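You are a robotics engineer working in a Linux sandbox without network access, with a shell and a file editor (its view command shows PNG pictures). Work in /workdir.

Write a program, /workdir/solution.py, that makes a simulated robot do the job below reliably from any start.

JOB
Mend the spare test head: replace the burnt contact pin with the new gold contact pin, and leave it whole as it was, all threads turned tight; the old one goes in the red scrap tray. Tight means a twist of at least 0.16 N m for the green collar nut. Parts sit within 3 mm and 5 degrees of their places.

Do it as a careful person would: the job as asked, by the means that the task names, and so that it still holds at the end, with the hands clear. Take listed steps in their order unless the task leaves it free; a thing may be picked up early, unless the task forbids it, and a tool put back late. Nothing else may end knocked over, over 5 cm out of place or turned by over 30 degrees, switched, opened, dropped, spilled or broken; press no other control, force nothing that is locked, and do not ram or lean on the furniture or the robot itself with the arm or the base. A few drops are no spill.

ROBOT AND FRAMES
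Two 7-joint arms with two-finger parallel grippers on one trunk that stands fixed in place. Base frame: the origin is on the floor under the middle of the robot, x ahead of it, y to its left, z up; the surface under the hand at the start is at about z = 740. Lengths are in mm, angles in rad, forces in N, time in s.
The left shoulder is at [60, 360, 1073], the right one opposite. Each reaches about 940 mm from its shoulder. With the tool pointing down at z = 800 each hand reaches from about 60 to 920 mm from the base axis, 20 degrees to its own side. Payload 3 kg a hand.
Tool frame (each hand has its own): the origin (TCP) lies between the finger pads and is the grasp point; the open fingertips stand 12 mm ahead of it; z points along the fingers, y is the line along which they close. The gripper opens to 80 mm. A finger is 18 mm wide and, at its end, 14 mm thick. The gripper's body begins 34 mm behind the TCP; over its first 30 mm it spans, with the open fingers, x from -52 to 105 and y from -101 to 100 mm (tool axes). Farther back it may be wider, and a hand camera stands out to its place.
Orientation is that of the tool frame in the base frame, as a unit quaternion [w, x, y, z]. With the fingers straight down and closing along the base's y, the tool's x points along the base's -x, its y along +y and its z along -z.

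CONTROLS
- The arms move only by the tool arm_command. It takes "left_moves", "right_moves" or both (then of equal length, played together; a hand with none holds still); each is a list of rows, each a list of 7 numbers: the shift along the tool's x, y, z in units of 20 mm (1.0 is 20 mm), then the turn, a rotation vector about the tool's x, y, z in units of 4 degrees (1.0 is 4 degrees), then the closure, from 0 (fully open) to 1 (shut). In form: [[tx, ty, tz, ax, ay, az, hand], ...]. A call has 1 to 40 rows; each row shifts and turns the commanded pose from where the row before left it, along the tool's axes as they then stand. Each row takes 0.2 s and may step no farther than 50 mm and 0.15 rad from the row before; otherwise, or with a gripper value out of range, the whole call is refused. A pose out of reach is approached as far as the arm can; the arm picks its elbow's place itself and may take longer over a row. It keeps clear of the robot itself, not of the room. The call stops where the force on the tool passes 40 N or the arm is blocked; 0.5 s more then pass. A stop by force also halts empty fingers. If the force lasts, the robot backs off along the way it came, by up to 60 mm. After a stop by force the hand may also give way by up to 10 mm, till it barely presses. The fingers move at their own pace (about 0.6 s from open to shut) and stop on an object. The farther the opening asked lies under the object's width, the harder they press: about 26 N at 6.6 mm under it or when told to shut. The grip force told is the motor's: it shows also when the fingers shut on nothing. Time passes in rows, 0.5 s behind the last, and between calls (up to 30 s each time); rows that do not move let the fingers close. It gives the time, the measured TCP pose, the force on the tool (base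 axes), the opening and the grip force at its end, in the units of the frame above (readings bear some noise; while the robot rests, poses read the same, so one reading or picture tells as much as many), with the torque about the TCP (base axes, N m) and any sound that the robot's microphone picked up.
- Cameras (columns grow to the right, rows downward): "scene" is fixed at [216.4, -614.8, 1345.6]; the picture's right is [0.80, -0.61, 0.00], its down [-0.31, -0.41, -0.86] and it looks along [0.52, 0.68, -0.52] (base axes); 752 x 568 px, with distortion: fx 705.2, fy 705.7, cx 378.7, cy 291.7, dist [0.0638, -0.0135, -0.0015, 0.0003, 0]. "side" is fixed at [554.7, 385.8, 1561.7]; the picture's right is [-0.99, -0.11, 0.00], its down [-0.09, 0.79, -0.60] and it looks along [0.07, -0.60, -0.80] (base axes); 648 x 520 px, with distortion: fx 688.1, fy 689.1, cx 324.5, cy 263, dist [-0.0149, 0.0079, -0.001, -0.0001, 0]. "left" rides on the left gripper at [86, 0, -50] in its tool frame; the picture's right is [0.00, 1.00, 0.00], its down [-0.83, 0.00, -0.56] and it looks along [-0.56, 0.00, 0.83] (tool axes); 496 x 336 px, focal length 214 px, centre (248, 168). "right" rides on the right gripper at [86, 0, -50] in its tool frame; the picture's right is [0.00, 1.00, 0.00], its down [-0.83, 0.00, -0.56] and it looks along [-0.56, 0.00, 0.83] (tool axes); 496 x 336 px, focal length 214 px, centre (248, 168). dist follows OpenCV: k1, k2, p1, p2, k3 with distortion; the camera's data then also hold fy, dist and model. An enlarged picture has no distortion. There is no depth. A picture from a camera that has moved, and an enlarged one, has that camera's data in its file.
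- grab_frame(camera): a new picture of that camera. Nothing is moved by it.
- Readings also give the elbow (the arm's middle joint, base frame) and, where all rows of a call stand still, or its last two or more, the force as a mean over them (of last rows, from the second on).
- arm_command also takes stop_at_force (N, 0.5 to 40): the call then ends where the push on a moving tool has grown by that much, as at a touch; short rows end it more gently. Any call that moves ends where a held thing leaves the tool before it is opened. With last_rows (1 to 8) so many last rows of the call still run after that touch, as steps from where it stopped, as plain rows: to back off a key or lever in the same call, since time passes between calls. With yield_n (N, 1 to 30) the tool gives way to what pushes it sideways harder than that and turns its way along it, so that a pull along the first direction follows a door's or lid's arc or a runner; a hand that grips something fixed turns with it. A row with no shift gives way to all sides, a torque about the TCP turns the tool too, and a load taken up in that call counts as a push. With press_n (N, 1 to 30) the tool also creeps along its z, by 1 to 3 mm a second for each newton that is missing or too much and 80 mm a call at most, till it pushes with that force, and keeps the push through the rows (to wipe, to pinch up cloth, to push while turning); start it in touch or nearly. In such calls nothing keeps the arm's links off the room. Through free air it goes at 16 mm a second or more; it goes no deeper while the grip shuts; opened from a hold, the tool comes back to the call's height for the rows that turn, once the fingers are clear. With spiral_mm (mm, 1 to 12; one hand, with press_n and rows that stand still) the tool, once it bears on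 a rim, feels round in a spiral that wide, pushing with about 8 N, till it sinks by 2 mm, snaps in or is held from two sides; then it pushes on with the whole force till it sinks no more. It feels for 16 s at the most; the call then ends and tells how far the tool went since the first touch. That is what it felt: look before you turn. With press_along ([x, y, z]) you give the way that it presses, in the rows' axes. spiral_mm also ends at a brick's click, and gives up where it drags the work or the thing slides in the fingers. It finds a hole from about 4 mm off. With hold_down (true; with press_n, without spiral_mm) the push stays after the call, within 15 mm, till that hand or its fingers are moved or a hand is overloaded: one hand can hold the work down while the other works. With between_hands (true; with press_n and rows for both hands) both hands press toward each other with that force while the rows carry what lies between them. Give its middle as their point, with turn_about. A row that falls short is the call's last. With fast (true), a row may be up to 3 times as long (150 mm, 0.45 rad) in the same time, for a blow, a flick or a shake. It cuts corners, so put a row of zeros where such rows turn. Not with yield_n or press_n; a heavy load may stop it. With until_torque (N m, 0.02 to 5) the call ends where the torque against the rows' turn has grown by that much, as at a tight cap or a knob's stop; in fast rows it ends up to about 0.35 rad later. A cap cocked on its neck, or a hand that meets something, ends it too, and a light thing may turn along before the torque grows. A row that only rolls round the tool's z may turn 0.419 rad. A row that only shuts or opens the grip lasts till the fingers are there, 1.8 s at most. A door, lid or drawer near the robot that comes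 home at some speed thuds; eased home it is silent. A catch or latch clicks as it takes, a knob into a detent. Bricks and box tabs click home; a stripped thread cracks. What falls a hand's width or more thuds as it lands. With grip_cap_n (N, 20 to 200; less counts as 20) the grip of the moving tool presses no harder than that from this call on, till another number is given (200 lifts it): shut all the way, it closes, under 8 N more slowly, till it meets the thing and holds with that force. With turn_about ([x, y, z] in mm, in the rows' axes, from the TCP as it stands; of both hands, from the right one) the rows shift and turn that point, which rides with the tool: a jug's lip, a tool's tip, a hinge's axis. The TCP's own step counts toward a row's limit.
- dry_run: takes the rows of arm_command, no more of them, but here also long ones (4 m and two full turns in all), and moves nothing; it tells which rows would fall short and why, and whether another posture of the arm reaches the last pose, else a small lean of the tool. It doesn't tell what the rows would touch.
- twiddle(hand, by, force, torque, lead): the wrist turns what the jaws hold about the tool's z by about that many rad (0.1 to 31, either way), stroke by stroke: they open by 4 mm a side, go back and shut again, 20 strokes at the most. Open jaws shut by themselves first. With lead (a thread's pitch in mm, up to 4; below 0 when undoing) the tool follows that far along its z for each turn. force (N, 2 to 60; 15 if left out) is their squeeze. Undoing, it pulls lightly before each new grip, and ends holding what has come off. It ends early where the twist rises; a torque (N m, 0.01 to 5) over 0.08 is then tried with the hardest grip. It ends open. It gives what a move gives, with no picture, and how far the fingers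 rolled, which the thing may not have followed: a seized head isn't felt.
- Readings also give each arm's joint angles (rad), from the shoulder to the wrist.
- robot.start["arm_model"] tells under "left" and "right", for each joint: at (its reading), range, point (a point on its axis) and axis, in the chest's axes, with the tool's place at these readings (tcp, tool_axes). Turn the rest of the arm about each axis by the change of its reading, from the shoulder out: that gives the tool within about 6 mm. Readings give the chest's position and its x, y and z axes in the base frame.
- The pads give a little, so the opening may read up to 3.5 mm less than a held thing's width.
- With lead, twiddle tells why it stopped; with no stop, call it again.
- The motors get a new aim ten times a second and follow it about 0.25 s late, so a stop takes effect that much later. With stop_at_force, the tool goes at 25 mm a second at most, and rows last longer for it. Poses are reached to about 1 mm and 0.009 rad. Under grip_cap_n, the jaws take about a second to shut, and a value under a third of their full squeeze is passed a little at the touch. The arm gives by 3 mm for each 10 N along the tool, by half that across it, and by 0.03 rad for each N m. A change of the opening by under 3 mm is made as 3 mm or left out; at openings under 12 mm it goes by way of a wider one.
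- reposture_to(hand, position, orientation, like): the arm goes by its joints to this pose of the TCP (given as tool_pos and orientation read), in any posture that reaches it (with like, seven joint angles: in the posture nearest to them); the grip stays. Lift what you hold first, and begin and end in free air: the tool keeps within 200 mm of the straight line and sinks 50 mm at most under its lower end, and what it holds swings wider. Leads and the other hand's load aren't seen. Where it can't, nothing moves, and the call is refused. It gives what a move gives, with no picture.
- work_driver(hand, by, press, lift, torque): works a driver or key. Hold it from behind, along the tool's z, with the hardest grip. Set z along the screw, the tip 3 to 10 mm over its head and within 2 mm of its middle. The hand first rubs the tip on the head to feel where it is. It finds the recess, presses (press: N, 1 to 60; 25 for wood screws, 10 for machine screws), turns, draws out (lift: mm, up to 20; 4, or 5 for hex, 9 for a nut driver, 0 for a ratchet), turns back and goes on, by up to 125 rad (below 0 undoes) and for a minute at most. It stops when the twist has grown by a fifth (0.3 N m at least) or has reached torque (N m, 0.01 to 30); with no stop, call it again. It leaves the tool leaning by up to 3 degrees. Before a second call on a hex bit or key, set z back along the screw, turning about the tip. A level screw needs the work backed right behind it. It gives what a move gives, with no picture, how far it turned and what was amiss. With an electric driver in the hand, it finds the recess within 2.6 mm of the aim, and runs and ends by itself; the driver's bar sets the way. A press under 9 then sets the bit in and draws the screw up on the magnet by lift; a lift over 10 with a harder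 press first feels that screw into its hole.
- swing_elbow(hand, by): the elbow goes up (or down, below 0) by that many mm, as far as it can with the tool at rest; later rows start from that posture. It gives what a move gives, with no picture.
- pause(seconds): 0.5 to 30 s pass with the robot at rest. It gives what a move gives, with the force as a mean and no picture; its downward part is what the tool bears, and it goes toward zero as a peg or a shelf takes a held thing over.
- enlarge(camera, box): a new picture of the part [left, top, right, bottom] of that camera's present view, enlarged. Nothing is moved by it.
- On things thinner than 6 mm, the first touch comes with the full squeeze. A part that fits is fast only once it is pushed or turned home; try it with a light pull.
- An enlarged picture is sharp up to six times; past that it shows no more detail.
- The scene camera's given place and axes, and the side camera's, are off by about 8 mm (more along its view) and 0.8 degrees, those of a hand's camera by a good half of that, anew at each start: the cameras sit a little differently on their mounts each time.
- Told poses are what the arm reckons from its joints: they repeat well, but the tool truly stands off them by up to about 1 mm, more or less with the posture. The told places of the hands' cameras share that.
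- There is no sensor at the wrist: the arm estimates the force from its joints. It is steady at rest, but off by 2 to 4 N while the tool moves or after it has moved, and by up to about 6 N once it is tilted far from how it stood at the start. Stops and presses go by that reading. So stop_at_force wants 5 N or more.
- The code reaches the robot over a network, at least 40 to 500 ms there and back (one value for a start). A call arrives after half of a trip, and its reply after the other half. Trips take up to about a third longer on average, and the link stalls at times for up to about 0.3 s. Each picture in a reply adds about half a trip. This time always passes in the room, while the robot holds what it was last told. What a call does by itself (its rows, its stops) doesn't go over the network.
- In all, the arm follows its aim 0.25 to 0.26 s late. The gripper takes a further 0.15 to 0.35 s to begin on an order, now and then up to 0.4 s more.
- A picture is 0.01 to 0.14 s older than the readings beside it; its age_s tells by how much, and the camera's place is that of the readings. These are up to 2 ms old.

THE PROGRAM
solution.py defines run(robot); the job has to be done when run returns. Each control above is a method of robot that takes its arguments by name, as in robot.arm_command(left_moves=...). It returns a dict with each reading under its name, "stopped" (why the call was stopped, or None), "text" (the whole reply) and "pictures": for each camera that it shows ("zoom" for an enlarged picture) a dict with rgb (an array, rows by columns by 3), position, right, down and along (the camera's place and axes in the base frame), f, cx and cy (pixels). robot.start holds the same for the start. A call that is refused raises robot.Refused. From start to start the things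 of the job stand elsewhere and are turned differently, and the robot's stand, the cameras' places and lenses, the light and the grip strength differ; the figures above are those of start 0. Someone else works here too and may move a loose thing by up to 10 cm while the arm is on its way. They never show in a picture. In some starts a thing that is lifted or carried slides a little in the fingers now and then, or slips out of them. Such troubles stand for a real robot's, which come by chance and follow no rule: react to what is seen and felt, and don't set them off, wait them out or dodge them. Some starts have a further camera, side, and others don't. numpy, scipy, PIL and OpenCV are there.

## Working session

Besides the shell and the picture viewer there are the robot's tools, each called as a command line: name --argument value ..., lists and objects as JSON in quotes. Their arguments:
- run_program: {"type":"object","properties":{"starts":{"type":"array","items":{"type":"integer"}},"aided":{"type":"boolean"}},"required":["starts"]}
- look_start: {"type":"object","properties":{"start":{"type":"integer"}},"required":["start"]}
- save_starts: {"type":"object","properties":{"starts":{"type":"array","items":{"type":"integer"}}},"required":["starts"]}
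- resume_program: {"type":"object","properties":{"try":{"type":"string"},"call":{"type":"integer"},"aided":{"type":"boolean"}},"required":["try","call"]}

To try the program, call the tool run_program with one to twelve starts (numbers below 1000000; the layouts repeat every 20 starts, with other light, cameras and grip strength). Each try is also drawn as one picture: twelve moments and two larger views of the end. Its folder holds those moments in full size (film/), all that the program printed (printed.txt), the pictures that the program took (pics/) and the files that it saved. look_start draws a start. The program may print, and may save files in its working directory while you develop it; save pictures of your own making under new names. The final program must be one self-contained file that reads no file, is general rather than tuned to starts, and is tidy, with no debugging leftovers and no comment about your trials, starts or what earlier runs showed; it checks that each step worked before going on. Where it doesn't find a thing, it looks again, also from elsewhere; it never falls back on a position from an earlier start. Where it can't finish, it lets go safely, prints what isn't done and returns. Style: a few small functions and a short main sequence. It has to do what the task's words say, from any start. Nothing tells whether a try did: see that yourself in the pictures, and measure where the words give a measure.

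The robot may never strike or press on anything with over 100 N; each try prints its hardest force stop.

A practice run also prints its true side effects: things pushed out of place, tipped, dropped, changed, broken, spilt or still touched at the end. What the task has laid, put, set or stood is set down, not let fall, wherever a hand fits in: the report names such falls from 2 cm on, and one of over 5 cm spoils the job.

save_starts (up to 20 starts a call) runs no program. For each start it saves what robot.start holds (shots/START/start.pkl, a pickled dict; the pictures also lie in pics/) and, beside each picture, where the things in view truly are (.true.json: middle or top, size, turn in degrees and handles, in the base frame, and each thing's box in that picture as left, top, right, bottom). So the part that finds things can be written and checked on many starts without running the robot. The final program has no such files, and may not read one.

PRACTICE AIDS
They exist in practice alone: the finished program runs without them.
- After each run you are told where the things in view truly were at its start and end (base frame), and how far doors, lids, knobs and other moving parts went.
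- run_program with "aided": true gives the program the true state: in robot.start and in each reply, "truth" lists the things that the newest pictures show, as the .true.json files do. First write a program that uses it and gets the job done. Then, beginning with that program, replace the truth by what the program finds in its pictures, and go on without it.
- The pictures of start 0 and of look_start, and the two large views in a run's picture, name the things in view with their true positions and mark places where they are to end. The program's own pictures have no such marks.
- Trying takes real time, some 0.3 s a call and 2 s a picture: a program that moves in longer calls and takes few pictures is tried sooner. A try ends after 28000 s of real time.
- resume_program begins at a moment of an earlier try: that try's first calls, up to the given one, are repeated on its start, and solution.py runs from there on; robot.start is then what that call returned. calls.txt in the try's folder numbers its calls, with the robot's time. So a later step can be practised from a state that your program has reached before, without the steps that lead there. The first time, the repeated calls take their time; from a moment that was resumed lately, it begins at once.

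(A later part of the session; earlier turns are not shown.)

run_program --starts '[8,11,12]' --aided true

```text
start 8: the program ran to its end; ended at 1527 s after 889 calls; force stops 0; side effects: none; picture: runs/020_start8/film.png
truly, at the start (base frame, mm): gold contact pin middle [541.0, 311.0, 775.0], turned -114.0 degrees; steel nose sleeve middle [600.0, 90.0, 817.0], turned -90.0 degrees; green collar nut middle [600.0, 90.0, 803.0], turned -90.0 degrees; burnt contact pin middle [600.0, 90.0, 817.0], turned -90.0 degrees; red scrap tray top [610.0, -130.0, 744.0], turned -90.0 degrees; red scrap tray middle [610.0, -130.0, 752.0], turned -90.0 degrees; leaflet middle [835.0, -86.0, 873.0], turned -74.0 degrees; spare pin block middle [550.0, 331.0, 750.0], turned -114.0 degrees
truly, at the end (base frame, mm): gold contact pin middle [600.0, 90.0, 817.0], turned -115.0 degrees; white pin insulator middle [600.0, 91.0, 815.0], turned -87.0 degrees; steel nose sleeve middle [518.0, 38.0, 754.0], turned 45.0 degrees; green collar nut middle [504.0, 76.0, 749.0], turned 75.0 degrees; burnt contact pin middle [607.0, -126.0, 750.0], turned -90.0 degrees; red scrap tray top [610.0, -130.0, 744.0], turned -90.0 degrees; spare pin block middle [550.0, 331.0, 750.0], turned -114.0 degrees
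ched; short by 11.0 mm and 0.628 rad;
1436.2 #371 plan nose sleeve: right grasp [516.8  41.1 757.4] [265.4  30. ] spot [599.2  90.5 802. ] dry 24
1447.5 #372 confirm nose sleeve: True [0.55] mid [517.1  39.3 754.3] tilt 95.8 | err [-0.9  1.3  0.3] true tilt 95
      stop 1452.7 from [517.7  42.8 787.6] of 18 [518.0, 41.4, 778.0] F [-1.7, -1.9, 1.0] w 40.6 stopped in row 11 (right hand): the force on the tool changed by as much as was asked; the 
Trying again: the fingers did not get around the nose sleeve.
1465.0 #373 confirm nose sleeve: True [0.5] mid [516.6  38.1 754.3] tilt 95.8 | err [-1.4  0.1  0.3] true tilt 95
1465.0 #374 plan nose sleeve: right grasp [516.8  41.1 757.3] [ 85.4 -45. ] spot [599.2  90.5 802. ] dry 25
1471.7 #375 confirm nose sleeve: True [0.5] mid [517.6  38.7 754.3] tilt 95.8 | err [-0.4  0.7  0.3] true tilt 95
      stop 1473.2 from [519.3  41.7 811.8] of 6 [520.2, 41.4, 811.6] F [0.2, -0.9, 3.2] w 40.6 stopped in row 2 (right hand): the force on the tool changed by as much as was asked; the  
Trying again: the fingers did not get around the nose sleeve.
1480.5 #376 confirm nose sleeve: True [0.49] mid [516.6  38.1 754.3] tilt 95.8 | err [-1.4  0.1  0.3] true tilt 95
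1480.5 #377 plan nose sleeve: right grasp [516.9  41.  757.4] [ 85.4 -30. ] spot [599.2  90.5 802. ] dry 26
1486.9 #378 confirm nose sleeve: True [0.5] mid [517.7  38.3 754.3] tilt 95.8 | err [-0.3  0.3  0.3] true tilt 95
      stop 1490.8 from [518.6  41.6 788.3] of 19 [519.2, 42.1, 787.9] F [-0.5, 0.5, 4.0] w 40.6 stopped in row 5 (right hand): the force on the tool changed by as much as was asked; the  
Trying again: the fingers did not get around the nose sleeve.
1498.3 #379 confirm nose sleeve: True [0.51] mid [516.6  38.4 754.3] tilt 95.8 | err [-1.4  0.4  0.3] true tilt 95
      dry right hand would fall short: row 16, 17, 18, 19 (row 16: the arm is stretched; short by 12.0 mm and 0.593 rad;
1498.3 #380 plan nose sleeve: right grasp [516.8  41.3 757.4] [265.4  30. ] spot [599.2  90.5 802. ] dry 28
1509.6 #381 confirm nose sleeve: True [0.55] mid [517.3  39.  754.3] tilt 95.8 | err [-0.7  1.   0.3] true tilt 95
      stop 1514.6 from [517.4  42.1 787.2] of 18 [518.2, 42.0, 779.6] F [-2.1, -1.8, 3.2] w 40.6 stopped in row 10 (right hand): the force on the tool changed by as much as was asked; the 
Trying again: the fingers did not get around the nose sleeve.
Stopped: the nose sleeve did not get to its place. Not done: fit the nose sleeve, tighten the collar nut.

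start 11: the program ran to its end; ended at 1134 s after 497 calls; force stops 0; side effects: none; picture: runs/020_start11/film.png
truly, at the start (base frame, mm): gold contact pin middle [529.0, 319.0, 775.0], turned -120.0 degrees; steel nose sleeve middle [550.0, 90.0, 817.0], turned -90.0 degrees; green collar nut middle [550.0, 90.0, 803.0], turned -90.0 degrees; burnt contact pin middle [550.0, 90.0, 817.0], turned -90.0 degrees; red scrap tray top [560.0, -130.0, 744.0], turned -90.0 degrees; leaflet middle [777.0, -142.0, 873.0], turned -86.0 degrees; red scrap tray middle [560.0, -130.0, 752.0], turned -90.0 degrees; spare pin block middle [540.0, 338.0, 750.0], turned -120.0 degrees
truly, at the end (base frame, mm): gold contact pin middle [550.0, 90.0, 817.0], turned -20.0 degrees; white pin insulator middle [550.0, 90.0, 815.0], turned 89.0 degrees; steel nose sleeve middle [550.0, 90.0, 817.0], turned -93.0 degrees; green collar nut middle [550.0, 90.0, 803.0], turned 74.0 degrees; burnt contact pin middle [558.0, -126.0, 750.0], turned -90.0 degrees; red scrap tray top [560.0, -130.0, 744.0], turned -90.0 degrees; spare pin block middle [539.0, 338.0, 750.0], turned -121.0 degrees
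.8 #145 plan nose sleeve: right grasp [460.3   1.3 757.5] [0. 0.] spot [550.3  89.9 802. ] dry 26
 929.2 #146 confirm nose sleeve: True [0.67] mid [460.6   1.2 754.5] tilt 0.0 | err [ 0.6  0.2 -0.5] true tilt 0
 940.7 #146 pick nose sleeve: w 24.9 hold [ 0.2 -0.7 -0.2]
 947.2 #146 carry nose sleeve: [549.8  89.9 876.8] [-0.3 -0.3]
 947.2 #147 inspect nose sleeve: [0.66] hold [ 0.1  0.7 -0.6] axis [  0.1  -0.1 -57.3] mid [549.7  90.6 874.4] tilt 0.3 | err [0.7 0.6 0.4] true tilt 0
      stop 961.6 from [550.   89.1 827.7] of 11 [550.5, 89.7, 819.7] F [-1.4, -2.0, 0.2] w 24.9 stopped in row 10 (right hand): the force on the tool changed by as much as was asked; the 
 966.0 #147 lower nose sleeve: [550.4  90.4 819.5] tool [-0.2  0.1]
 967.8 #148 confirm nose sleeve: True [0.57] mid [550.8  90.2 816.5] tilt 0.0 | err [ 0.8  0.2 -0.5] true tilt 0
 970.7 #150 confirm collar nut: True [0.82] mid [452.1  75.6 748.5] tilt 0.0 | err [ 0.1  0.6 -0.5] true tilt 0
 970.7 #151 plan collar nut: right grasp [452.1  75.6 755.5] [0. 0.] spot [550.3  89.9 799. ] dry 28
 976.1 #152 confirm collar nut: True [0.79] mid [452.1  75.7 748.5] tilt 0.0 | err [ 0.1  0.7 -0.5] true tilt 0
 987.4 #152 pick collar nut: w 38.3 hold [ 0.3 -0.   0.8]
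 993.1 #152 carry collar nut: [550.6  89.9 876.2] [ 0. -0.]
 993.1 #153 inspect collar nut: [0.78] hold [0.4 0.3 0.4] axis [ -0.3   0.2 -57.3] mid [550.1  90.2 868.8] tilt 0.3 | err [0.1 0.2 0.8] true tilt 0
      stop 1007.4 from [551.3  89.8 824.3] of 11 [550.3, 89.7, 815.2] F [-0.4, -1.7, -0.1] w 38.3 stopped in row 11 (right hand): the force on the tool changed by as much as was asked; the 
1012.0 #153 lower collar nut: [549.9  90.  814.5] tool [-0.   0.2]
1013.4 #154 confirm collar nut: True [0.56] mid [550.4  89.9 807.5] tilt 0.0 | err [ 0.4 -0.1  0.5] true tilt 0
1017.4 #156 confirm collar nut: True [0.55] mid [550.3  90.1 807.5] tilt 0.0 | err [0.3 0.1 0.5] true tilt 0
      stop 1031.1 from [550.2  89.7 819.1] of 4 [550.2, 89.7, 819.1] F [0.6, -0.1, 1.3] w 38.3 stopped in row 4 (right hand): the force on the tool changed by as much as was asked; the  
      twiddle 25 t 1098.0 [551.0, 89.6, 816.5] w 58.3 rolled  17.279 strokes: 7
      twiddle 25 t 1122.3 [551.2, 89.5, 816.5] w 58.7 rolled  1.466 strokes: 3 stopped: the twist at the wrist rose to the torque asked for
1128.3 #157 confirm collar nut: True [0.58] mid [550.6  89.7 802.5] tilt 0.0 | err [ 0.6 -0.3 -0.5] true tilt 0
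1128.3 #157 tighten collar nut: 
The test head is mended.

start 12: the program ran to its end; ended at 604 s after 264 calls; force stops 0; side effects: none; picture: runs/020_start12/film.png
truly, at the start (base frame, mm): gold contact pin middle [764.0, 148.0, 775.0], turned -61.0 degrees; steel nose sleeve middle [650.0, 40.0, 817.0], turned -90.0 degrees; green collar nut middle [650.0, 40.0, 803.0], turned -90.0 degrees; burnt contact pin middle [650.0, 40.0, 817.0], turned -90.0 degrees; red scrap tray top [660.0, -180.0, 744.0], turned -90.0 degrees; leaflet middle [862.0, -173.0, 873.0], turned -83.0 degrees; red scrap tray middle [660.0, -180.0, 752.0], turned -90.0 degrees; spare pin block middle [753.0, 168.0, 750.0], turned -61.0 degrees
truly, at the end (base frame, mm): gold contact pin middle [650.0, 40.0, 817.0], turned -58.0 degrees; white pin insulator middle [650.0, 40.0, 815.0], turned -90.0 degrees; steel nose sleeve middle [650.0, 40.0, 817.0], turned -90.0 degrees; green collar nut middle [650.0, 40.0, 803.0], turned 74.0 degrees; burnt contact pin middle [659.0, -179.0, 750.0], turned -90.0 degrees; red scrap tray top [660.0, -180.0, 744.0], turned -90.0 degrees
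d [-0.4  0.1  1.1] axis [ -0.3  -0.4 -57.3] mid [650.9  40.6 872.6] tilt 0.3 | err [ 0.9  0.6 -0.4] true tilt 0
 408.1 #57 lower insulator: [651.3  39.3 818. ] tool [0.1 0.2]
 415.6 #58 confirm insulator: True [0.7] mid [650.8  39.9 814.5] tilt 0.0 | err [ 0.8  0.9 -0.5] true tilt 0
 417.6 #60 confirm nose sleeve: True [0.69] mid [563.9 -52.1 754.5] tilt 0.0 | err [ 0.9 -0.1 -0.5] true tilt 0
 417.6 #61 plan nose sleeve: right grasp [563.9 -52.1 757.5] [0. 0.] spot [650.3  40.2 802. ] dry 13
 421.1 #62 confirm nose sleeve: True [0.68] mid [564.1 -51.7 754.5] tilt 0.0 | err [ 1.1  0.3 -0.5] true tilt 0
 430.8 #62 pick nose sleeve: w 24.8 hold [ 0.4 -0.2 -0.1]
 436.7 #62 carry nose sleeve: [649.5  40.1 876.8] [ 0. -0.]
 436.7 #63 inspect nose sleeve: [0.64] hold [-0.2  0.1  0.5] axis [ -0.2   0.  -57.3] mid [649.6  40.2 873.3] tilt 0.2 | err [ 0.6  0.2 -0.7] true tilt 0
 452.4 #63 lower nose sleeve: [651.1  41.3 819.5] tool [0.  0.7]
 453.4 #64 confirm nose sleeve: True [0.62] mid [650.   41.2 816.5] tilt 0.0 | err [-0.   0.2 -0.5] true tilt 0
 455.1 #66 confirm collar nut: True [0.82] mid [556.3  24.1 748.5] tilt 0.0 | err [ 0.3  0.1 -0.5] true tilt 0
 455.1 #67 plan collar nut: right grasp [556.3  24.1 755.5] [0. 0.] spot [650.3  40.2 799. ] dry 15
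 458.6 #68 confirm collar nut: True [0.81] mid [556.5  24.6 748.5] tilt 0.0 | err [ 0.5  0.6 -0.5] true tilt 0
 468.4 #68 pick collar nut: w 38.3 hold [ 0.7 -0.8 -0. ]
 473.5 #68 carry collar nut: [650.6  39.9 875.1] [0.  0.5]
 473.5 #69 inspect collar nut: [0.8] hold [0.6 0.1 0.2] axis [ -1.   -0.1 -57.3] mid [649.9  40.1 867.9] tilt 0.6 | err [-0.1  0.1 -0.1] true tilt 0
      stop 485.1 from [650.9  40.2 822.9] of 10 [650.9, 40.1, 814.4] F [0.3, -1.2, 0.8] w 38.3 stopped in row 9 (right hand): the force on the tool changed by as much as was asked; the  
 488.9 #69 lower collar nut: [650.3  40.2 814.5] tool [-0.   0.7]
 490.4 #70 confirm collar nut: True [0.58] mid [650.2  40.1 807.5] tilt 0.0 | err [0.2 0.1 0.5] true tilt 0
 493.1 #72 confirm collar nut: True [0.55] mid [650.4  40.1 807.5] tilt 0.0 | err [0.4 0.1 0.5] true tilt 0
      twiddle 25 t 569.1 [649.7, 39.8, 814.6] w 58.3 rolled  17.104 strokes: 6
      twiddle 25 t 594.2 [649.8, 40.1, 813.7] w 58.9 rolled  1.518 strokes: 3 stopped: the twist at the wrist rose to the torque asked for
 600.2 #73 confirm collar nut: True [0.56] mid [650.4  40.4 802.5] tilt 0.0 | err [ 0.4  0.4 -0.5] true tilt 0
 600.2 #73 tighten collar nut: 
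The test head is mended.
```

```bash
cd /workdir; cut -c1-230 runs/020_start8/printed.txt | head -230
```

```text
   5.4 #2 find_head test head: [598.   90.5 802. ] [0.68] tint [ 17.  14. 487.]
  22.7 #8 calibrate test head: [598.3  90.5 802. ] [-0.7 -1.4 -0.4] [-0.3 -0.1  0.1] [0.64, 0.7, 0.71, 0.67, 0.68, 0.64, 0.7, 0.72, 0.68, 0.69, 0.66, 0.69] mid [598.3  90.5 809.2] tilt 0.0 | err [-1.7  0.5 -7.8] true tilt 0
  30.7 #11 triangulate gold pin: 0.32 mid [540.6 310.5 769.2] tilt 180.0 | err [-0.4 -0.5 -5.8] true tilt 0
  36.4 #13 triangulate gold pin: 0.51 mid [540.1 310.9 775.4] tilt 0.0 | err [-0.9 -0.1  0.4] true tilt 0
  48.8 #17 triangulate gold pin: 0.63 mid [540.6 310.9 774.3] tilt 0.0 | err [-0.4 -0.1 -0.7] true tilt 0
  50.5 #18 triangulate gold pin: 0.35 mid [540.5 310.3 769. ] tilt 180.0 | err [-0.5 -0.7 -6. ] true tilt 0
  50.5 #18 seek gold pin: mid [540.6 310.9 774.3] tilt 0.0 | err [-0.4 -0.1 -0.7] true tilt 0
  56.9 #20 find_head test head: [594.  91. 802.] [0.64] tint [ 14.  13. 483.]
  74.2 #26 calibrate test head: [599.2  90.5 802. ] [-3.3  1.6  2.2] [-0.6  0.2  0.4] [0.73, 0.67, 0.69, 0.67, 0.66, 0.73, 0.67, 0.69, 0.66, 0.67, 0.71, 0.68] mid [599.2  90.5 809.2] tilt 0.0 | err [-0.8  0.5 -7.8] true tilt 0
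  76.4 #27 confirm collar nut: True [0.58] mid [599.3  90.3 802.5] tilt 0.0 | err [-0.7  0.3 -0.5] true tilt 0
  76.4 #28 plan collar nut: right grasp [599.3  90.3 813.5] [0. 0.] spot [504.  76. 740.] dry 1
  80.0 #29 confirm collar nut: True [0.57] mid [599.3  90.5 802.5] tilt 0.0 | err [-0.7  0.5 -0.5] true tilt 0
      twiddle -31 t 161.1 [599.9, 90.7, 817.5] w 60.4 rolled  -17.104 strokes: 6
      twiddle -31 t 180.2 [599.7, 90.2, 824.0] w 38.2 rolled  -3.142 strokes: 2 stopped: it has come off its thread and is still held
 185.4 #29 pick collar nut: w 38.2 hold [-0.  -0.1 -0.6]
 196.4 #29 carry collar nut: [503.8  75.5 792.1] [ 0.5 -0.3]
 196.4 #30 inspect collar nut: [0.71] hold [ 0.7 -0.1  0.1] axis [  0.   -0.2 -57.3] mid [503.1  75.4 785. ] tilt 0.4 | err [-0.9  0.4  0. ] true tilt 0
      stop 204.8 from [504.4  76.1 768. ] of 14 [504.9, 76.7, 755.4] F [-2.1, -0.1, 1.3] w 38.2 stopped in row 13 (right hand): the force on the tool changed by as much as was asked; the 
 210.3 #30 lower collar nut: [504.2  76.6 755.5] tool [-0.1  0.3]
 212.0 #31 confirm collar nut: True [0.84] mid [503.5  76.  748.5] tilt 0.0 | err [-0.5 -0.  -0.5] true tilt 0
 214.3 #33 confirm nose sleeve: True [0.66] mid [599.1  90.9 816.5] tilt 0.0 | err [-0.9  0.9 -0.5] true tilt 0
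 214.3 #34 plan nose sleeve: right grasp [599.1  90.9 819.5] [0. 0.] spot [512.   0. 740.] dry 3
 218.1 #35 confirm nose sleeve: True [0.64] mid [599.6  90.9 816.5] tilt 0.0 | err [-0.4  0.9 -0.5] true tilt 0
 228.4 #35 pick nose sleeve: w 24.8 hold [-0.3  0.  -0. ]
 235.0 #35 carry nose sleeve: [512.5  -0.  794.5] [ 0.  -0.2]
 235.0 #36 inspect nose sleeve: [0.67] hold [-0.1  0.2  0.4] axis [  0.2   0.1 -57.3] mid [512.6   0.1 791.1] tilt 0.4 | err [-0.4  0.1 -0.9] true tilt 0
      stop 243.6 from [512.1  -0.8 770.5] of 14 [511.6, -0.0, 757.1] F [-3.7, 1.0, -0.6] w 24.8 stopped in row 14 (right hand): the force on the tool changed by as much as was asked; the 
 249.1 #36 lower nose sleeve: [511.7   0.2 757.5] tool [ 0.  -0.1]
 250.7 #37 confirm nose sleeve: True [0.7] mid [512.1  -0.  754.5] tilt 0.0 | err [-0.9 -0.  -0.5] true tilt 0
 253.1 #39 confirm insulator: True [0.76] mid [599.7  90.9 814.5] tilt 0.0 | err [-0.3  0.9 -0.5] true tilt 0
 253.1 #40 plan insulator: right grasp [599.7  90.9 818. ] [0. 0.] spot [500. 148. 740.] dry 5
 257.3 #41 confirm insulator: True [0.77] mid [599.8  90.9 814.5] tilt 0.0 | err [-0.2  0.9 -0.5] true tilt 0
 267.5 #41 pick insulator: w 18.5 hold [-0.3 -0.5 -0.1]
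 273.6 #41 carry insulator: [499.3 148.3 792.7] [0.2 0.5]
 273.6 #42 inspect insulator: [0.56] hold [-0.1  0.4  0.1] axis [ -0.2   0.2 -57.3] mid [499.5 148.7 789.1] tilt 0.5 | err [-0.5  0.7  0.1] true tilt 1
      stop 282.2 from [499.4 147.2 767.6] of 13 [499.7, 148.0, 755.9] F [-2.4, 1.5, 0.6] w 18.5 stopped in row 13 (right hand): the force on the tool changed by as much as was asked; the 
 287.6 #42 lower insulator: [499.8 148.4 756. ] tool [-0.2  0.5]
 294.9 #43 confirm insulator: True [0.88] mid [499.1 147.9 752.5] tilt 0.0 | err [-0.9 -0.1 -0.5] true tilt 0
 302.9 #45 confirm burnt pin: True [0.78] mid [599.1  90.8 817.5] tilt 0.0 | err [-0.9  0.8  0.5] true tilt 0
 302.9 #46 plan burnt pin: right grasp [599.1  90.8 818. ] [-30. -45.] spot [ 608. -128.  744.] dry 7
 308.4 #47 confirm burnt pin: True [0.63] mid [599.4  90.4 817.5] tilt 0.0 | err [-0.6  0.4  0.5] true tilt 0
 318.6 #47 pick burnt pin: w 10.7 hold [-0.3 -0.2  0.4]
 325.4 #47 carry burnt pin: [ 608.2 -127.5  798.9] [ 0.1 10. ]
 325.4 #48 inspect burnt pin: [0.63] hold [0.4 0.5 0.4] axis [ 40.3  -0.2 -40.8] mid [ 608.3 -127.   798.2] tilt 54.6 | err [-0.7  1.  -0.8] true tilt 55
      stop 333.8 from [ 608.9 -128.5  776. ] of 14 [608.2, -128.6, 763.3] F [-0.7, 1.3, 2.0] w 10.7 stopped in row 14 (right hand): the force on the tool changed by as much as was asked; the 
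      ** truth burnt contact pin [609.0, -129.0, 763.0] -> [607.0, -126.0, 750.0] tilt 90
 339.4 #48 lower burnt pin: [ 607.9 -128.1  749.9] tool [ 0.1 10.9]
 341.3 #49 confirm burnt pin: True [0.85] mid [ 606.2 -125.9  749.9] tilt 90.0 | err [-0.8  0.1 -0.1] true tilt 90
 347.9 #51 confirm gold pin: True [0.63] mid [540.8 310.9 774.3] tilt 0.0 | err [-0.2 -0.1 -0.7] true tilt 0
 347.9 #52 plan gold pin: left grasp [540.8 310.9 774.8] [-0.  0.] spot [598.3  90.5 788.3] dry 9
 351.9 #53 confirm gold pin: True [0.61] mid [541.2 311.  774.3] tilt 0.0 | err [ 0.2  0.  -0.7] true tilt 0
 361.8 #53 pick gold pin: w 10.9 hold [-0.4  0.3  0.2]
 368.7 #53 carry gold pin: [599.2  90.2 844.1] [0.1 0.3]
 368.7 #54 inspect gold pin: [0.59] hold [-0.2  0.8  0.1] axis [ -1.4  -0.  -57.3] mid [599.4  91.  843.5] tilt 1.1 | err [ 0.4 -0.  -1.5] true tilt 0
 382.1 #54 lower gold pin: [599.3  90.6 818. ] tool [0.  1.1]
 389.6 #55 confirm gold pin: True [0.68] mid [598.8  90.3 817.5] tilt 0.0 | err [-1.2  0.3  0.5] true tilt 0
 397.4 #57 confirm insulator: True [0.89] mid [499.1 148.  752.5] tilt 0.0 | err [-0.9  0.  -0.5] true tilt 0
 397.4 #58 plan insulator: left grasp [499.1 148.  756. ] [-0.  0.] spot [598.3  90.5 802. ] dry 11
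 401.6 #59 confirm insulator: True [0.9] mid [499.  148.2 752.5] tilt 0.0 | err [-1.   0.2 -0.5] true tilt 0
 411.9 #59 pick insulator: w 18.5 hold [-0.4  0.5 -0.7]
 417.6 #59 carry insulator: [598.6  89.7 875.3] [0.  0.5]
 417.6 #60 inspect insulator: [0.57] hold [-0.6  0.3  7.3] axis [ -0.3  -0.4 -57.3] mid [599.3  90.1 864.5] tilt 0.6 | err [-0.7  0.1 -0.5] true tilt 1
      stop 430.2 from [597.9  90.4 833.7] of 10 [598.5, 90.2, 824.9] F [0.2, -0.2, 1.6] w 18.4 stopped in row 10 (left hand): the force on the tool changed by as much as was asked; the  
 434.0 #60 lower insulator: [599.1  90.5 818. ] tool [ 0.  -0.1]
 441.7 #61 confirm insulator: True [0.77] mid [599.1  90.9 814.5] tilt 0.0 | err [-0.9 -0.1 -0.5] true tilt 0
 444.2 #63 confirm nose sleeve: True [0.7] mid [512.2   0.1 754.5] tilt 0.0 | err [-0.8  0.1 -0.5] true tilt 0
 444.2 #64 plan nose sleeve: right grasp [512.2   0.1 757.5] [0. 0.] spot [599.2  90.5 802. ] dry 13
 448.5 #65 confirm nose sleeve: True [0.64] mid [511.9   0.1 754.5] tilt 0.0 | err [-1.1  0.1 -0.5] true tilt 0
 458.7 #65 pick nose sleeve: w 24.8 hold [0.2 0.1 0.1]
      stop 460.8 from [512.1  -0.  757.6] of 26 [527.3, 16.5, 794.8] F [-0.8, 0.8, 2.5] w 0.0 stopped in row 7 (right hand): the held thing left the tool; the commanded pose is now the 
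Trying again: the nose sleeve slipped out of the fingers.
 467.9 #67 triangulate nose sleeve: 0.36 mid [597.1  92.  812.7] tilt 0.0 | err [79.1 54.  58.7] true tilt 95
 474.4 #69 triangulate nose sleeve: 0.42 mid [523.   37.8 765.1] tilt 83.7 | err [ 5.  -0.2 11.1] true tilt 95
 476.1 #70 triangulate nose sleeve: 0.20 mid [582.2  34.2 780.7] tilt 92.5 | err [64.2 -3.8 26.7] true tilt 95
 477.9 #71 triangulate nose sleeve: 0.22 mid [579.5  38.1 775.7] tilt 92.4 | err [61.5  0.1 21.7] true tilt 95
 479.7 #72 triangulate nose sleeve: 0.20 mid [572.7  37.4 764.5] tilt 88.4 | err [54.7 -0.6 10.5] true tilt 95
 481.5 #73 triangulate nose sleeve: 0.25 mid [592.5  69.6 767.5] tilt 89.0 | err [74.5 31.6 13.5] true tilt 95
 497.0 #77 triangulate nose sleeve: 0.17 mid [547.1 141.2 794.3] tilt 91.3 | err [ 29.1 103.2  40.3] true tilt 95
 498.8 #78 triangulate nose sleeve: 0.22 mid [580.5 138.5 779.7] tilt 88.4 | err [ 62.5 100.5  25.7] true tilt 95
 500.5 #79 triangulate nose sleeve: 0.12 mid [585.3 144.7 763.2] tilt 90.0 | err [ 67.3 106.7   9.2] true tilt 95
 502.2 #80 triangulate nose sleeve: 0.27 mid [594.5 108.3 765.1] tilt 85.8 | err [76.5 70.3 11.1] true tilt 95
 504.0 #81 triangulate nose sleeve: 0.12 mid [505.2  88.4 752.2] tilt 89.8 | err [-12.8  50.4  -1.8] true tilt 95
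 510.2 #83 triangulate nose sleeve: 0.25 mid [704.4  82.8 754.3] tilt 93.3 | err [186.4  44.8   0.3] true tilt 95
 512.0 #84 triangulate nose sleeve: 0.36 mid [609.2  36.9 769.5] tilt 90.6 | err [91.2 -1.1 15.5] true tilt 95
 513.7 #85 triangulate nose sleeve: 0.31 mid [584.8  36.3 798.1] tilt 88.6 | err [66.8 -1.7 44.1] true tilt 95
 515.5 #86 triangulate nose sleeve: 0.17 mid [711.4  85.8 767.6] tilt 89.7 | err [193.4  47.8  13.6] true tilt 95
 517.4 #87 triangulate nose sleeve: 0.29 mid [597.4  70.5 765.5] tilt 90.2 | err [79.4 32.5 11.5] true tilt 95
 529.0 #90 triangulate nose sleeve: 0.09 mid [323.9 211.3 784.4] tilt 92.1 | err [-194.1  173.3   30.4] true tilt 95
 540.8 #93 triangulate nose sleeve: 0.21 mid [617.6 143.2 767.7] tilt 93.1 | err [ 99.6 105.2  13.7] true tilt 95
 542.6 #94 triangulate nose sleeve: 0.21 mid [592.5 142.8 769.2] tilt 92.2 | err [ 74.5 104.8  15.2] true tilt 95
 544.3 #95 triangulate nose sleeve: 0.23 mid [708.5 103.  787.2] tilt 91.7 | err [190.5  65.   33.2] true tilt 95
 546.1 #96 triangulate nose sleeve: 0.30 mid [611.2 108.1 768.4] tilt 87.0 | err [93.2 70.1 14.4] true tilt 95
 547.8 #97 triangulate nose sleeve: 0.25 mid [610.2 144.2 766.2] tilt 83.3 | err [ 92.2 106.2  12.2] true tilt 95
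 551.0 #98 seek nose sleeve: mid [523.   37.8 765.1] tilt 83.7 | err [ 5.  -0.2 11.1] true tilt 95
 555.8 #99 confirm nose sleeve: False [0.31] mid [523.   37.8 765.1] tilt 83.7 | err [ 5.  -0.2 11.1] true tilt 95
 559.9 #101 triangulate nose sleeve: 0.35 mid [594.8  90.2 816.9] tilt 0.0 | err [76.8 52.2 62.9] true tilt 95
 566.1 #103 triangulate nose sleeve: 0.38 mid [522.1  37.5 767.4] tilt 83.3 | err [ 4.1 -0.5 13.4] true tilt 95
 567.8 #104 triangulate nose sleeve: 0.27 mid [579.4  38.1 775.3] tilt 94.2 | err [61.4  0.1 21.3] true tilt 95
 569.5 #105 triangulate nose sleeve: 0.26 mid [568.1  37.4 750.5] tilt 92.2 | err [50.1 -0.6 -3.5] true tilt 95
 571.3 #106 triangulate nose sleeve: 0.35 mid [524.   39.1 762.3] tilt 91.6 | err [6.  1.1 8.3] true tilt 95
 573.1 #107 triangulate nose sleeve: 0.24 mid [583.3  40.3 776.2] tilt 92.5 | err [65.3  2.3 22.2] true tilt 95
 590.0 #111 triangulate nose sleeve: 0.18 mid [548.5 144.9 791.9] tilt 88.0 | err [ 30.5 106.9  37.9] true tilt 95
 591.9 #112 triangulate nose sleeve: 0.16 mid [588.9 145.  751.6] tilt 92.3 | err [ 70.9 107.   -2.4] true tilt 95
 593.7 #113 triangulate nose sleeve: 0.21 mid [589.8 145.4 750.8] tilt 86.4 | err [ 71.8 107.4  -3.2] true tilt 95
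 595.6 #114 triangulate nose sleeve: 0.19 mid [549.  144.5 792.4] tilt 90.7 | err [ 31.  106.5  38.4] true tilt 95
 597.5 #115 triangulate nose sleeve: 0.24 mid [578.9 137.7 781.6] tilt 88.5 | err [60.9 99.7 27.6] true tilt 95
 604.6 #117 triangulate nose sleeve: 0.28 mid [704.2  82.1 754.9] tilt 91.3 | err [186.2  44.1   0.9] true tilt 95
 606.5 #118 triangulate nose sleeve: 0.28 mid [607.9 101.7 781.4] tilt 0.0 | err [89.9 63.7 27.4] true tilt 95
 608.4 #119 triangulate nose sleeve: 0.18 mid [712.3  85.7 767.3] tilt 88.5 | err [194.3  47.7  13.3] true tilt 95
 610.3 #120 triangulate nose sleeve: 0.34 mid [604.6  37.5 778.3] tilt 92.0 | err [86.6 -0.5 24.3] true tilt 95
 612.1 #121 triangulate nose sleeve: 0.27 mid [588.3  42.1 774.4] tilt 91.5 | err [70.3  4.1 20.4] true tilt 95
 625.2 #124 triangulate nose sleeve: 0.10 mid [322.9 226.4 786.5] tilt 91.9 | err [-195.1  188.4   32.5] true tilt 95
 638.3 #127 triangulate nose sleeve: 0.24 mid [589.7 144.6 760.7] tilt 91.5 | err [ 71.7 106.6   6.7] true tilt 95
 640.1 #128 triangulate nose sleeve: 0.23 mid [627.4 144.7 759.7] tilt 91.7 | err [109.4 106.7   5.7] true tilt 95
 642.0 #129 triangulate nose sleeve: 0.25 mid [609.6 145.7 758. ] tilt 93.1 | err [ 91.6 107.7   4. ] true tilt 95
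 643.8 #130 triangulate nose sleeve: 0.27 mid [606.1 134.3 763.9] tilt 93.1 | err [88.1 96.3  9.9] true tilt 95
 645.6 #131 triangulate nose sleeve: 0.25 mid [593.9 134.1 757. ] tilt 93.5 | err [75.9 96.1  3. ] true tilt 95
 658.7 #134 triangulate nose sleeve: 0.29 mid [530.9 309.7 752.4] tilt 88.4 | err [ 12.9 271.7  -1.6] true tilt 95
 660.5 #135 triangulate nose sleeve: 0.30 mid [544.4 339.6 754.7] tilt 88.2 | err [ 26.4 301.6   0.7] true tilt 95
 662.3 #136 triangulate nose sleeve: 0.33 mid [540.4 325.3 750.1] tilt 87.8 | err [ 22.4 287.3  -3.9] true tilt 95
 669.5 #138 triangulate nose sleeve: 0.21 mid [748.1   6.1 784.8] tilt 92.8 | err [230.1 -31.9  30.8] true tilt 95
 671.2 #139 triangulate nose sleeve: 0.21 mid [722.5   5.8 781.9] tilt 92.4 | err [204.5 -32.2  27.9] true tilt 95
 673.0 #140 triangulate nose sleeve: 0.07 mid [762.6  97.5 781.4] tilt 94.6 | err [244.6  59.5  27.4] true tilt 95
 674.8 #141 triangulate nose sleeve: 0.21 mid [722.7  81.4 776.9] tilt 93.5 | err [204.7  43.4  22.9] true tilt 95
 676.5 #142 triangulate nose sleeve: 0.13 mid [733.3  97.2 765.6] tilt 91.7 | err [215.3  59.2  11.6] true tilt 95
 684.4 #144 triangulate nose sleeve: 0.14 mid [ 332.9 -267.2  751.4] tilt 89.5 | err [-185.1 -305.2   -2.6] true tilt 95
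 691.8 #146 triangulate nose sleeve: 0.31 mid [327.6 297.2 771.8] tilt 88.9 | err [-190.4  259.2   17.8] true tilt 95
 693.5 #147 triangulate nose sleeve: 0.23 mid [352.1 335.8 751.5] tilt 90.6 | err [-165.9  297.8   -2.5] true tilt 95
 695.4 #148 triangulate nose sleeve: 0.08 mid [340.5 312.7 772.7] tilt 90.4 | err [-177.5  274.7   18.7] true tilt 95
 697.1 #149 triangulate nose sleeve: 0.16 mid [321.3 281.7 796. ] tilt 180.0 | err [-196.7  243.7   42. ] true tilt 95
 698.9 #150 triangulate nose sleeve: 0.12 mid [321.  281.2 795.4] tilt 0.0 | err [-197.   243.2   41.4] true tilt 95
 717.3 #154 triangulate nose sleeve: 0.18 mid [ 799.8 -148.9  782.2] tilt 91.9 | err [ 281.8 -186.9   28.2] true tilt 95
 719.1 #155 triangulate nose sleeve: 0.22 mid [735.6 -23.3 758.1] tilt 90.3 | err [217.6 -61.3   4.1] true tilt 95
 720.9 #156 triangulate nose sleeve: 0.20 mid [ 789.4 -153.2  751.4] tilt 90.5 | err [ 271.4 -191.2   -2.6] true tilt 95
 722.7 #157 triangulate nose sleeve: 0.12 mid [ 808.1 -146.9  792.5] tilt 90.0 | err [ 290.1 -184.9   38.5] true tilt 95
 724.5 #158 triangulate nose sleeve: 0.06 mid [ 823.  -149.4  797.5] tilt 101.5 | err [ 305.  -187.4   43.5] true tilt 95
 731.2 #160 triangulate nose sleeve: 0.25 mid [794.  118.7 772.7] tilt 94.6 | err [276.   80.7  18.7] true tilt 95
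 733.0 #161 triangulate nose sleeve: 0.21 mid [781.6 115.7 797.4] tilt 95.4 | err [263.6  77.7  43.4] true tilt 95
 734.9 #162 triangulate nose sleeve: 0.21 mid [755.6 101.7 751.2] tilt 95.6 | err [237.6  63.7  -2.8] true tilt 95
 736.8 #163 triangulate nose sleeve: 0.21 mid [789.7 117.3 764. ] tilt 96.7 | err [271.7  79.3  10. ] true tilt 95
 738.7 #164 triangulate nose sleeve: 0.22 mid [765.5 101.8 758.1] tilt 81.8 | err [247.5  63.8   4.1] true tilt 95
 746.8 #166 triangulate nose sleeve: 0.23 mid [ 803.8 -164.6  790.4] tilt 92.2 | err [ 285.8 -202.6   36.4] true tilt 95
 748.7 #167 triangulate nose sleeve: 0.26 mid [ 777.6 -173.9  768.6] tilt 86.9 | err [ 259.6 -211.9   14.6] true tilt 95
 750.6 #168 triangulate nose sleeve: 0.23 mid [ 795.2 -170.   787.2] tilt 87.8 | err [ 277.2 -208.    33.2] true tilt 95
 752.5 #169 triangulate nose sleeve: 0.19 mid [ 847.5 -146.8  754.1] tilt 92.5 | err [ 329.5 -184.8    0.1] true tilt 95
 754.5 #170 triangulate nose sleeve: 0.20 mid [ 817.2 -202.2  787.5] tilt 88.5 | err [ 299.2 -240.2   33.5] true tilt 95
 769.1 #173 triangulate nose sleeve: 0.25 mid [ 561.9 -409.8  754.5] tilt 82.4 | err [  43.9 -447.8    0.5] true tilt 95
 770.9 #174 triangulate nose sleeve: 0.26 mid [ 519.8 -409.5  755. ] tilt 82.2 | err [   1.8 -447.5    1. ] true tilt 95
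 772.9 #175 triangulate nose sleeve: 0.17 mid [ 462.3 -410.4  753.3] tilt 86.4 | err [ -55.7 -448.4   -0.7] true tilt 95
 774.6 #176 triangulate nose sleeve: 0.17 mid [ 476.9 -410.3  753.3] tilt 86.7 | err [ -41.1 -448.3   -0.7] true tilt 95
 776.4 #177 triangulate nose sleeve: 0.17 mid [ 501.2 -409.6  753.9] tilt 81.8 | err [ -16.8 -447.6   -0.1] true tilt 95
 784.6 #179 triangulate nose sleeve: 0.22 mid [558.5 365.  751.2] tilt 85.4 | err [ 40.5 327.   -2.8] true tilt 95
 792.8 #181 triangulate nose sleeve: 0.16 mid [ 327.9 -353.6  758.6] tilt 92.2 | err [-190.1 -391.6    4.6] true tilt 95
 794.6 #182 triangulate nose sleeve: 0.24 mid [ 461.2 -410.4  755. ] tilt 89.2 | err [ -56.8 -448.4    1. ] true tilt 95
 796.4 #183 triangulate nose sleeve: 0.16 mid [ 378.7 -409.8  753.9] tilt 82.2 | err [-139.3 -447.8   -0.1] true tilt 95
 798.3 #184 triangulate nose sleeve: 0.08 mid [ 328.2 -354.1  759.6] tilt 93.9 | err [-189.8 -392.1    5.6] true tilt 95
 800.0 #185 triangulate nose sleeve: 0.24 mid [ 426.7 -409.9  755. ] tilt 82.4 | err [ -91.3 -447.9    1. ] true tilt 95
 808.0 #187 triangulate nose sleeve: 0.19 mid [333.5 365.5 759.4] tilt 90.0 | err [-184.5  327.5    5.4] true tilt 95
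 809.8 #188 triangulate nose sleeve: 0.07 mid [349.4 393.2 751.3] tilt 92.4 | err [-168.6  355.2   -2.7] true tilt 95
 818.5 #190 triangulate nose sleeve: 0.26 mid [ 613.7 -410.6  753.6] tilt 87.5 | err [  95.7 -448.6   -0.4] true tilt 95
 820.5 #191 triangulate nose sleeve: 0.25 mid [ 654.  -410.5  754.3] tilt 85.6 | err [ 136.  -448.5    0.3] true tilt 95
 822.4 #192 triangulate nose sleeve: 0.17 mid [ 593.3 -410.5  752.9] tilt 87.0 | err [  75.3 -448.5   -1.1] true tilt 95
 837.5 #195 triangulate nose sleeve: 0.27 mid [ 823.  -411.3  758.7] tilt 89.2 | err [ 305.  -449.3    4.7] true tilt 95
 839.4 #196 triangulate nose sleeve: 0.28 mid [ 831.1 -319.6  780.4] tilt 89.4 | err [ 313.1 -357.6   26.4] true tilt 95
 841.2 #197 triangulate nose sleeve: 0.28 mid [ 823.9 -321.6  767.6] tilt 89.3 | err [ 305.9 -359.6   13.6] true tilt 95
 843.0 #198 triangulate nose sleeve: 0.29 mid [ 812.9 -322.8  752.1] tilt 88.8 | err [ 294.9 -360.8   -1.9] true tilt 95
 845.0 #199 triangulate nose sleeve: 0.28 mid [ 824.5 -412.   796.3] tilt 89.5 | err [ 306.5 -450.    42.3] true tilt 95
 853.5 #201 triangulate nose sleeve: 0.00 mid [863.1 487.1 751.4] tilt 92.7 | err [345.1 449.1  -2.6] true tilt 95
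 860.1 #203 triangulate nose sleeve: 0.41 mid [595.2  86.3 822.6] tilt 0.0 | err [77.2 48.3 68.6] true tilt 95
 860.1 #203 seek nose sleeve: mid [595.2  86.3 822.6] tilt 0.0 | err [77.2 48.3 68.6] true tilt 95
 862.5 #204 confirm nose sleeve: False [0.14] mid [595.2  86.3 822.6] tilt 0.0 | err [77.2 48.3 68.6] true tilt 95
 866.5 #206 triangulate nose sleeve: 0.36 mid [596.8  91.6 813.6] tilt 0.0 | err [78.8 53.6 59.6] true tilt 95
 873.1 #208 triangulate nose sleeve: 0.05 mid [633.9  92.2 750.1] tilt 0.0 | err [115.9  54.2  -3.9] true tilt 95
 875.0 #209 triangulate nose sleeve: 0.20 mid [597.  139.9 753.9] tilt 81.8 | err [ 79.  101.9  -0.1] true tilt 95
 876.7 #210 triangulate nose sleeve: 0.24 mid [599.8  89.6 789.9] tilt 89.7 | err [81.8 51.6 35.9] true tilt 95
 878.6 #211 triangulate nose sleeve: 0.27 mid [605.4  92.1 783.1] tilt 89.8 | err [87.4 54.1 29.1] true tilt 95
 880.4 #212 triangulate nose sleeve: 0.25 mid [577.1  42.1 752.9] tilt 88.9 | err [59.1  4.1 -1.1] true tilt 95
 887.2 #214 triangulate nose sleeve: 0.37 mid [525.4  39.  763.2] tilt 94.3 | err [7.4 1.  9.2] true tilt 95
 889.0 #215 triangulate nose sleeve: 0.32 mid [518.4  35.8 754.2] tilt 92.5 | err [ 0.4 -2.2  0.2] true tilt 95
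 890.8 #216 triangulate nose sleeve: 0.27 mid [512.8  37.9 753.7] tilt 87.6 | err [-5.2 -0.1 -0.3] true tilt 95
 892.7 #217 triangulate nose sleeve: 0.33 mid [513.5  38.3 753.1] tilt 88.9 | err [-4.5  0.3 -0.9] true tilt 95
 904.0 #220 triangulate nose sleeve: 0.15 mid [582.5 145.7 756.2] tilt 88.8 | err [ 64.5 107.7   2.2] true tilt 95
 905.9 #221 triangulate nose sleeve: 0.09 mid [573.6 170.  755.3] tilt 85.5 | err [ 55.6 132.    1.3] true tilt 95
 907.7 #222 triangulate nose sleeve: 0.09 mid [616.3 170.1 754.7] tilt 86.2 | err [ 98.3 132.1   0.7] true tilt 95
 909.5 #223 triangulate nose sleeve: 0.26 mid [587.2 144.3 751.3] tilt 88.6 | err [ 69.2 106.3  -2.7] true tilt 95
 911.3 #224 triangulate nose sleeve: 0.09 mid [594.8 170.2 753.7] tilt 81.8 | err [ 76.8 132.2  -0.3] true tilt 95
 918.2 #226 triangulate nose sleeve: 0.24 mid [736.7  91.4 762.3] tilt 87.2 | err [218.7  53.4   8.3] true tilt 95
 920.0 #227 triangulate nose sleeve: 0.25 mid [703.9  82.  754.6] tilt 87.6 | err [185.9  44.    0.6] true tilt 95
 921.8 #228 triangulate nose sleeve: 0.24 mid [741.3  93.4 779.4] tilt 87.7 | err [223.3  55.4  25.4] true tilt 95
 923.6 #229 triangulate nose sleeve: 0.23 mid [754.4  97.6 796.3] tilt 87.2 | err [236.4  59.6  42.3] true tilt 95
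 925.4 #230 triangulate nose sleeve: 0.17 mid [765.6 106.1 797. ] tilt 92.4 | err [247.6  68.1  43. ] true tilt 95
 942.7 #234 triangulate nose sleeve: 0.20 mid [762.2 -14.5 795.9] tilt 90.4 | err [244.2 -52.5  41.9] true tilt 95
 944.4 #235 triangulate nose sleeve: 0.28 mid [724.7 -25.4 783.3] tilt 90.1 | err [206.7 -63.4  29.3] true tilt 95
 946.1 #236 triangulate nose sleeve: 0.12 mid [745.3 -20.8 778. ] tilt 87.9 | err [227.3 -58.8  24. ] true tilt 95
 947.8 #237 triangulate nose sleeve: 0.24 mid [757.5 -15.8 789.7] tilt 90.2 | err [239.5 -53.8  35.7] true tilt 95
 949.5 #238 triangulate nose sleeve: 0.32 mid [ 762.3 -105.6  774.5] tilt 89.0 | err [ 244.3 -143.6   20.5] true tilt 95
 970.2 #243 triangulate nose sleeve: 0.35 mid [530.5 310.6 751. ] tilt 91.2 | err [ 12.5 272.6  -3. ] true tilt 95
 972.0 #244 triangulate nose sleeve: 0.28 mid [538.4 327.  753.3] tilt 91.7 | err [ 20.4 289.   -0.7] true tilt 95
 978.8 #246 triangulate nose sleeve: 0.14 mid [787.7 105.5 797.4] tilt 90.3 | err [269.7  67.5  43.4] true tilt 95
 980.9 #247 triangulate nose sleeve: 0.00 mid [861.6 111.4 751.4] tilt 90.1 | err [343.6  73.4  -2.6] true tilt 95
 982.7 #248 triangulate nose sleeve: 0.00 mid [855.2 125.3 751. ] tilt 90.9 | err [337.2  87.3  -3. ] true tilt 95
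 984.6 #249 triangulate nose sleeve: 0.03 mid [869.3 128.8 783.4] tilt 90.3 | err [351.3  90.8  29.4] true tilt 95
 986.3 #250 triangulate nose sleeve: 0.10 mid [767.5  89.1 784.5] tilt 92.4 | err [249.5  51.1  30.5] true tilt 95
 999.2 #253 triangulate nose sleeve: 0.08 mid [305.6 276.6 792. ] tilt 93.6 | err [-212.4  238.6   38. ] true tilt 95
1013.5 #256 triangulate nose sleeve: 0.26 mid [530.7 311.2 751.4] tilt 85.7 | err [ 12.7 273.2  -2.6] true tilt 95
1015.3 #257 triangulate nose sleeve: 0.26 mid [539.7 328.1 752. ] tilt 80.7 | err [ 21.7 290.1  -2. ] true tilt 95
1023.4 #259 triangulate nose sleeve: 0.28 mid [ 776.  -175.8  773.2] tilt 86.7 | err [ 258.  -213.8   19.2] true tilt 95
1025.2 #260 triangulate nose sleeve: 0.21 mid [ 781.7 -175.9  761.4] tilt 96.3 | err [ 263.7 -213.9    7.4] true tilt 95
1027.1 #261 triangulate nose sleeve: 0.23 mid [ 789.4 -146.5  755.8] tilt 88.3 | err [ 271.4 -184.5    1.8] true tilt 95
1039.8 #264 triangulate nose sleeve: 0.10 mid [856.   16.5 796.4] tilt 91.2 | err [338.  -21.5  42.4] true tilt 95
1041.5 #265 triangulate nose sleeve: 0.25 mid [818.7   4.4 796.1] tilt 91.3 | err [300.7 -33.6  42.1] true tilt 95
1043.4 #266 triangulate nose sleeve: 0.20 mid [761.9 -13.7 796.8] tilt 91.7 | err [243.9 -51.7  42.8] true tilt 95
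1045.1 #267 triangulate nose sleeve: 0.16 mid [803.8  -0.1 784.5] tilt 91.0 | err [285.8 -38.1  30.5] true tilt 95
1046.9 #268 triangulate nose sleeve: 0.18 mid [793.2  -2.9 766.2] tilt 91.3 | err [275.2 -40.9  12.2] true tilt 95
1060.5 #271 triangulate nose sleeve: 0.25 mid [ 313.1 -231.8  790.2] tilt 90.5 | err [-204.9 -269.8   36.2] true tilt 95
1062.4 #272 triangulate nose sleeve: 0.28 mid [ 315.1 -231.   753.1] tilt 90.0 | err [-202.9 -269.    -0.9] true tilt 95
1064.2 #273 triangulate nose sleeve: 0.09 mid [ 322.3 -238.9  796.7] tilt 89.4 | err [-195.7 -276.9   42.7] true tilt 95
1071.5 #275 triangulate nose sleeve: 0.29 mid [327.7 333.4 751.8] tilt 89.9 | err [-190.3  295.4   -2.2] true tilt 95
1073.3 #276 triangulate nose sleeve: 0.30 mid [315.2 335.9 789.9] tilt 91.8 | err [-202.8  297.9   35.9] true tilt 95
1075.1 #277 triangulate nose sleeve: 0.10 mid [342.7 397.8 751.6] tilt 90.8 | err [-175.3  359.8   -2.4] true tilt 95
1076.9 #278 triangulate nose sleeve: 0.36 mid [301.6 290.3 791.9] tilt 92.4 | err [-216.4  252.3   37.9] true tilt 95
1078.8 #279 triangulate nose sleeve: 0.12 mid [315.1 309.1 796.2] tilt 89.2 | err [-202.9  271.1   42.2] true tilt 95
1087.4 #281 triangulate nose sleeve: 0.19 mid [ 857.1 -157.9  772.7] tilt 87.0 | err [ 339.1 -195.9   18.7] true tilt 95
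1089.2 #282 triangulate nose sleeve: 0.00 mid [ 919.1 -175.6  752.2] tilt 180.0 | err [ 401.1 -213.6   -1.8] true tilt 95
1091.0 #283 triangulate nose sleeve: 0.24 mid [ 807.6 -168.   788.8] tilt 90.5 | err [ 289.6 -206.    34.8] true tilt 95
1092.9 #284 triangulate nose sleeve: 0.13 mid [ 867.6 -146.7  795.7] tilt 88.1 | err [ 349.6 -184.7   41.7] true tilt 95
1094.8 #285 triangulate nose sleeve: 0.11 mid [ 915.9 -180.   759.9] tilt 0.0 | err [ 397.9 -218.     5.9] true tilt 95
1135.9 #292 triangulate nose sleeve: 0.20 mid [ 795.9 -242.6  750.8] tilt 93.9 | err [ 277.9 -280.6   -3.2] true tilt 95
1151.3 #295 triangulate nose sleeve: 0.04 mid [ 290.9 -315.   792.6] tilt 91.4 | err [-227.1 -353.    38.6] true tilt 95
1153.1 #296 triangulate nose sleeve: 0.10 mid [ 325.4 -335.6  761.5] tilt 88.1 | err [-192.6 -373.6    7.5] true tilt 95
```

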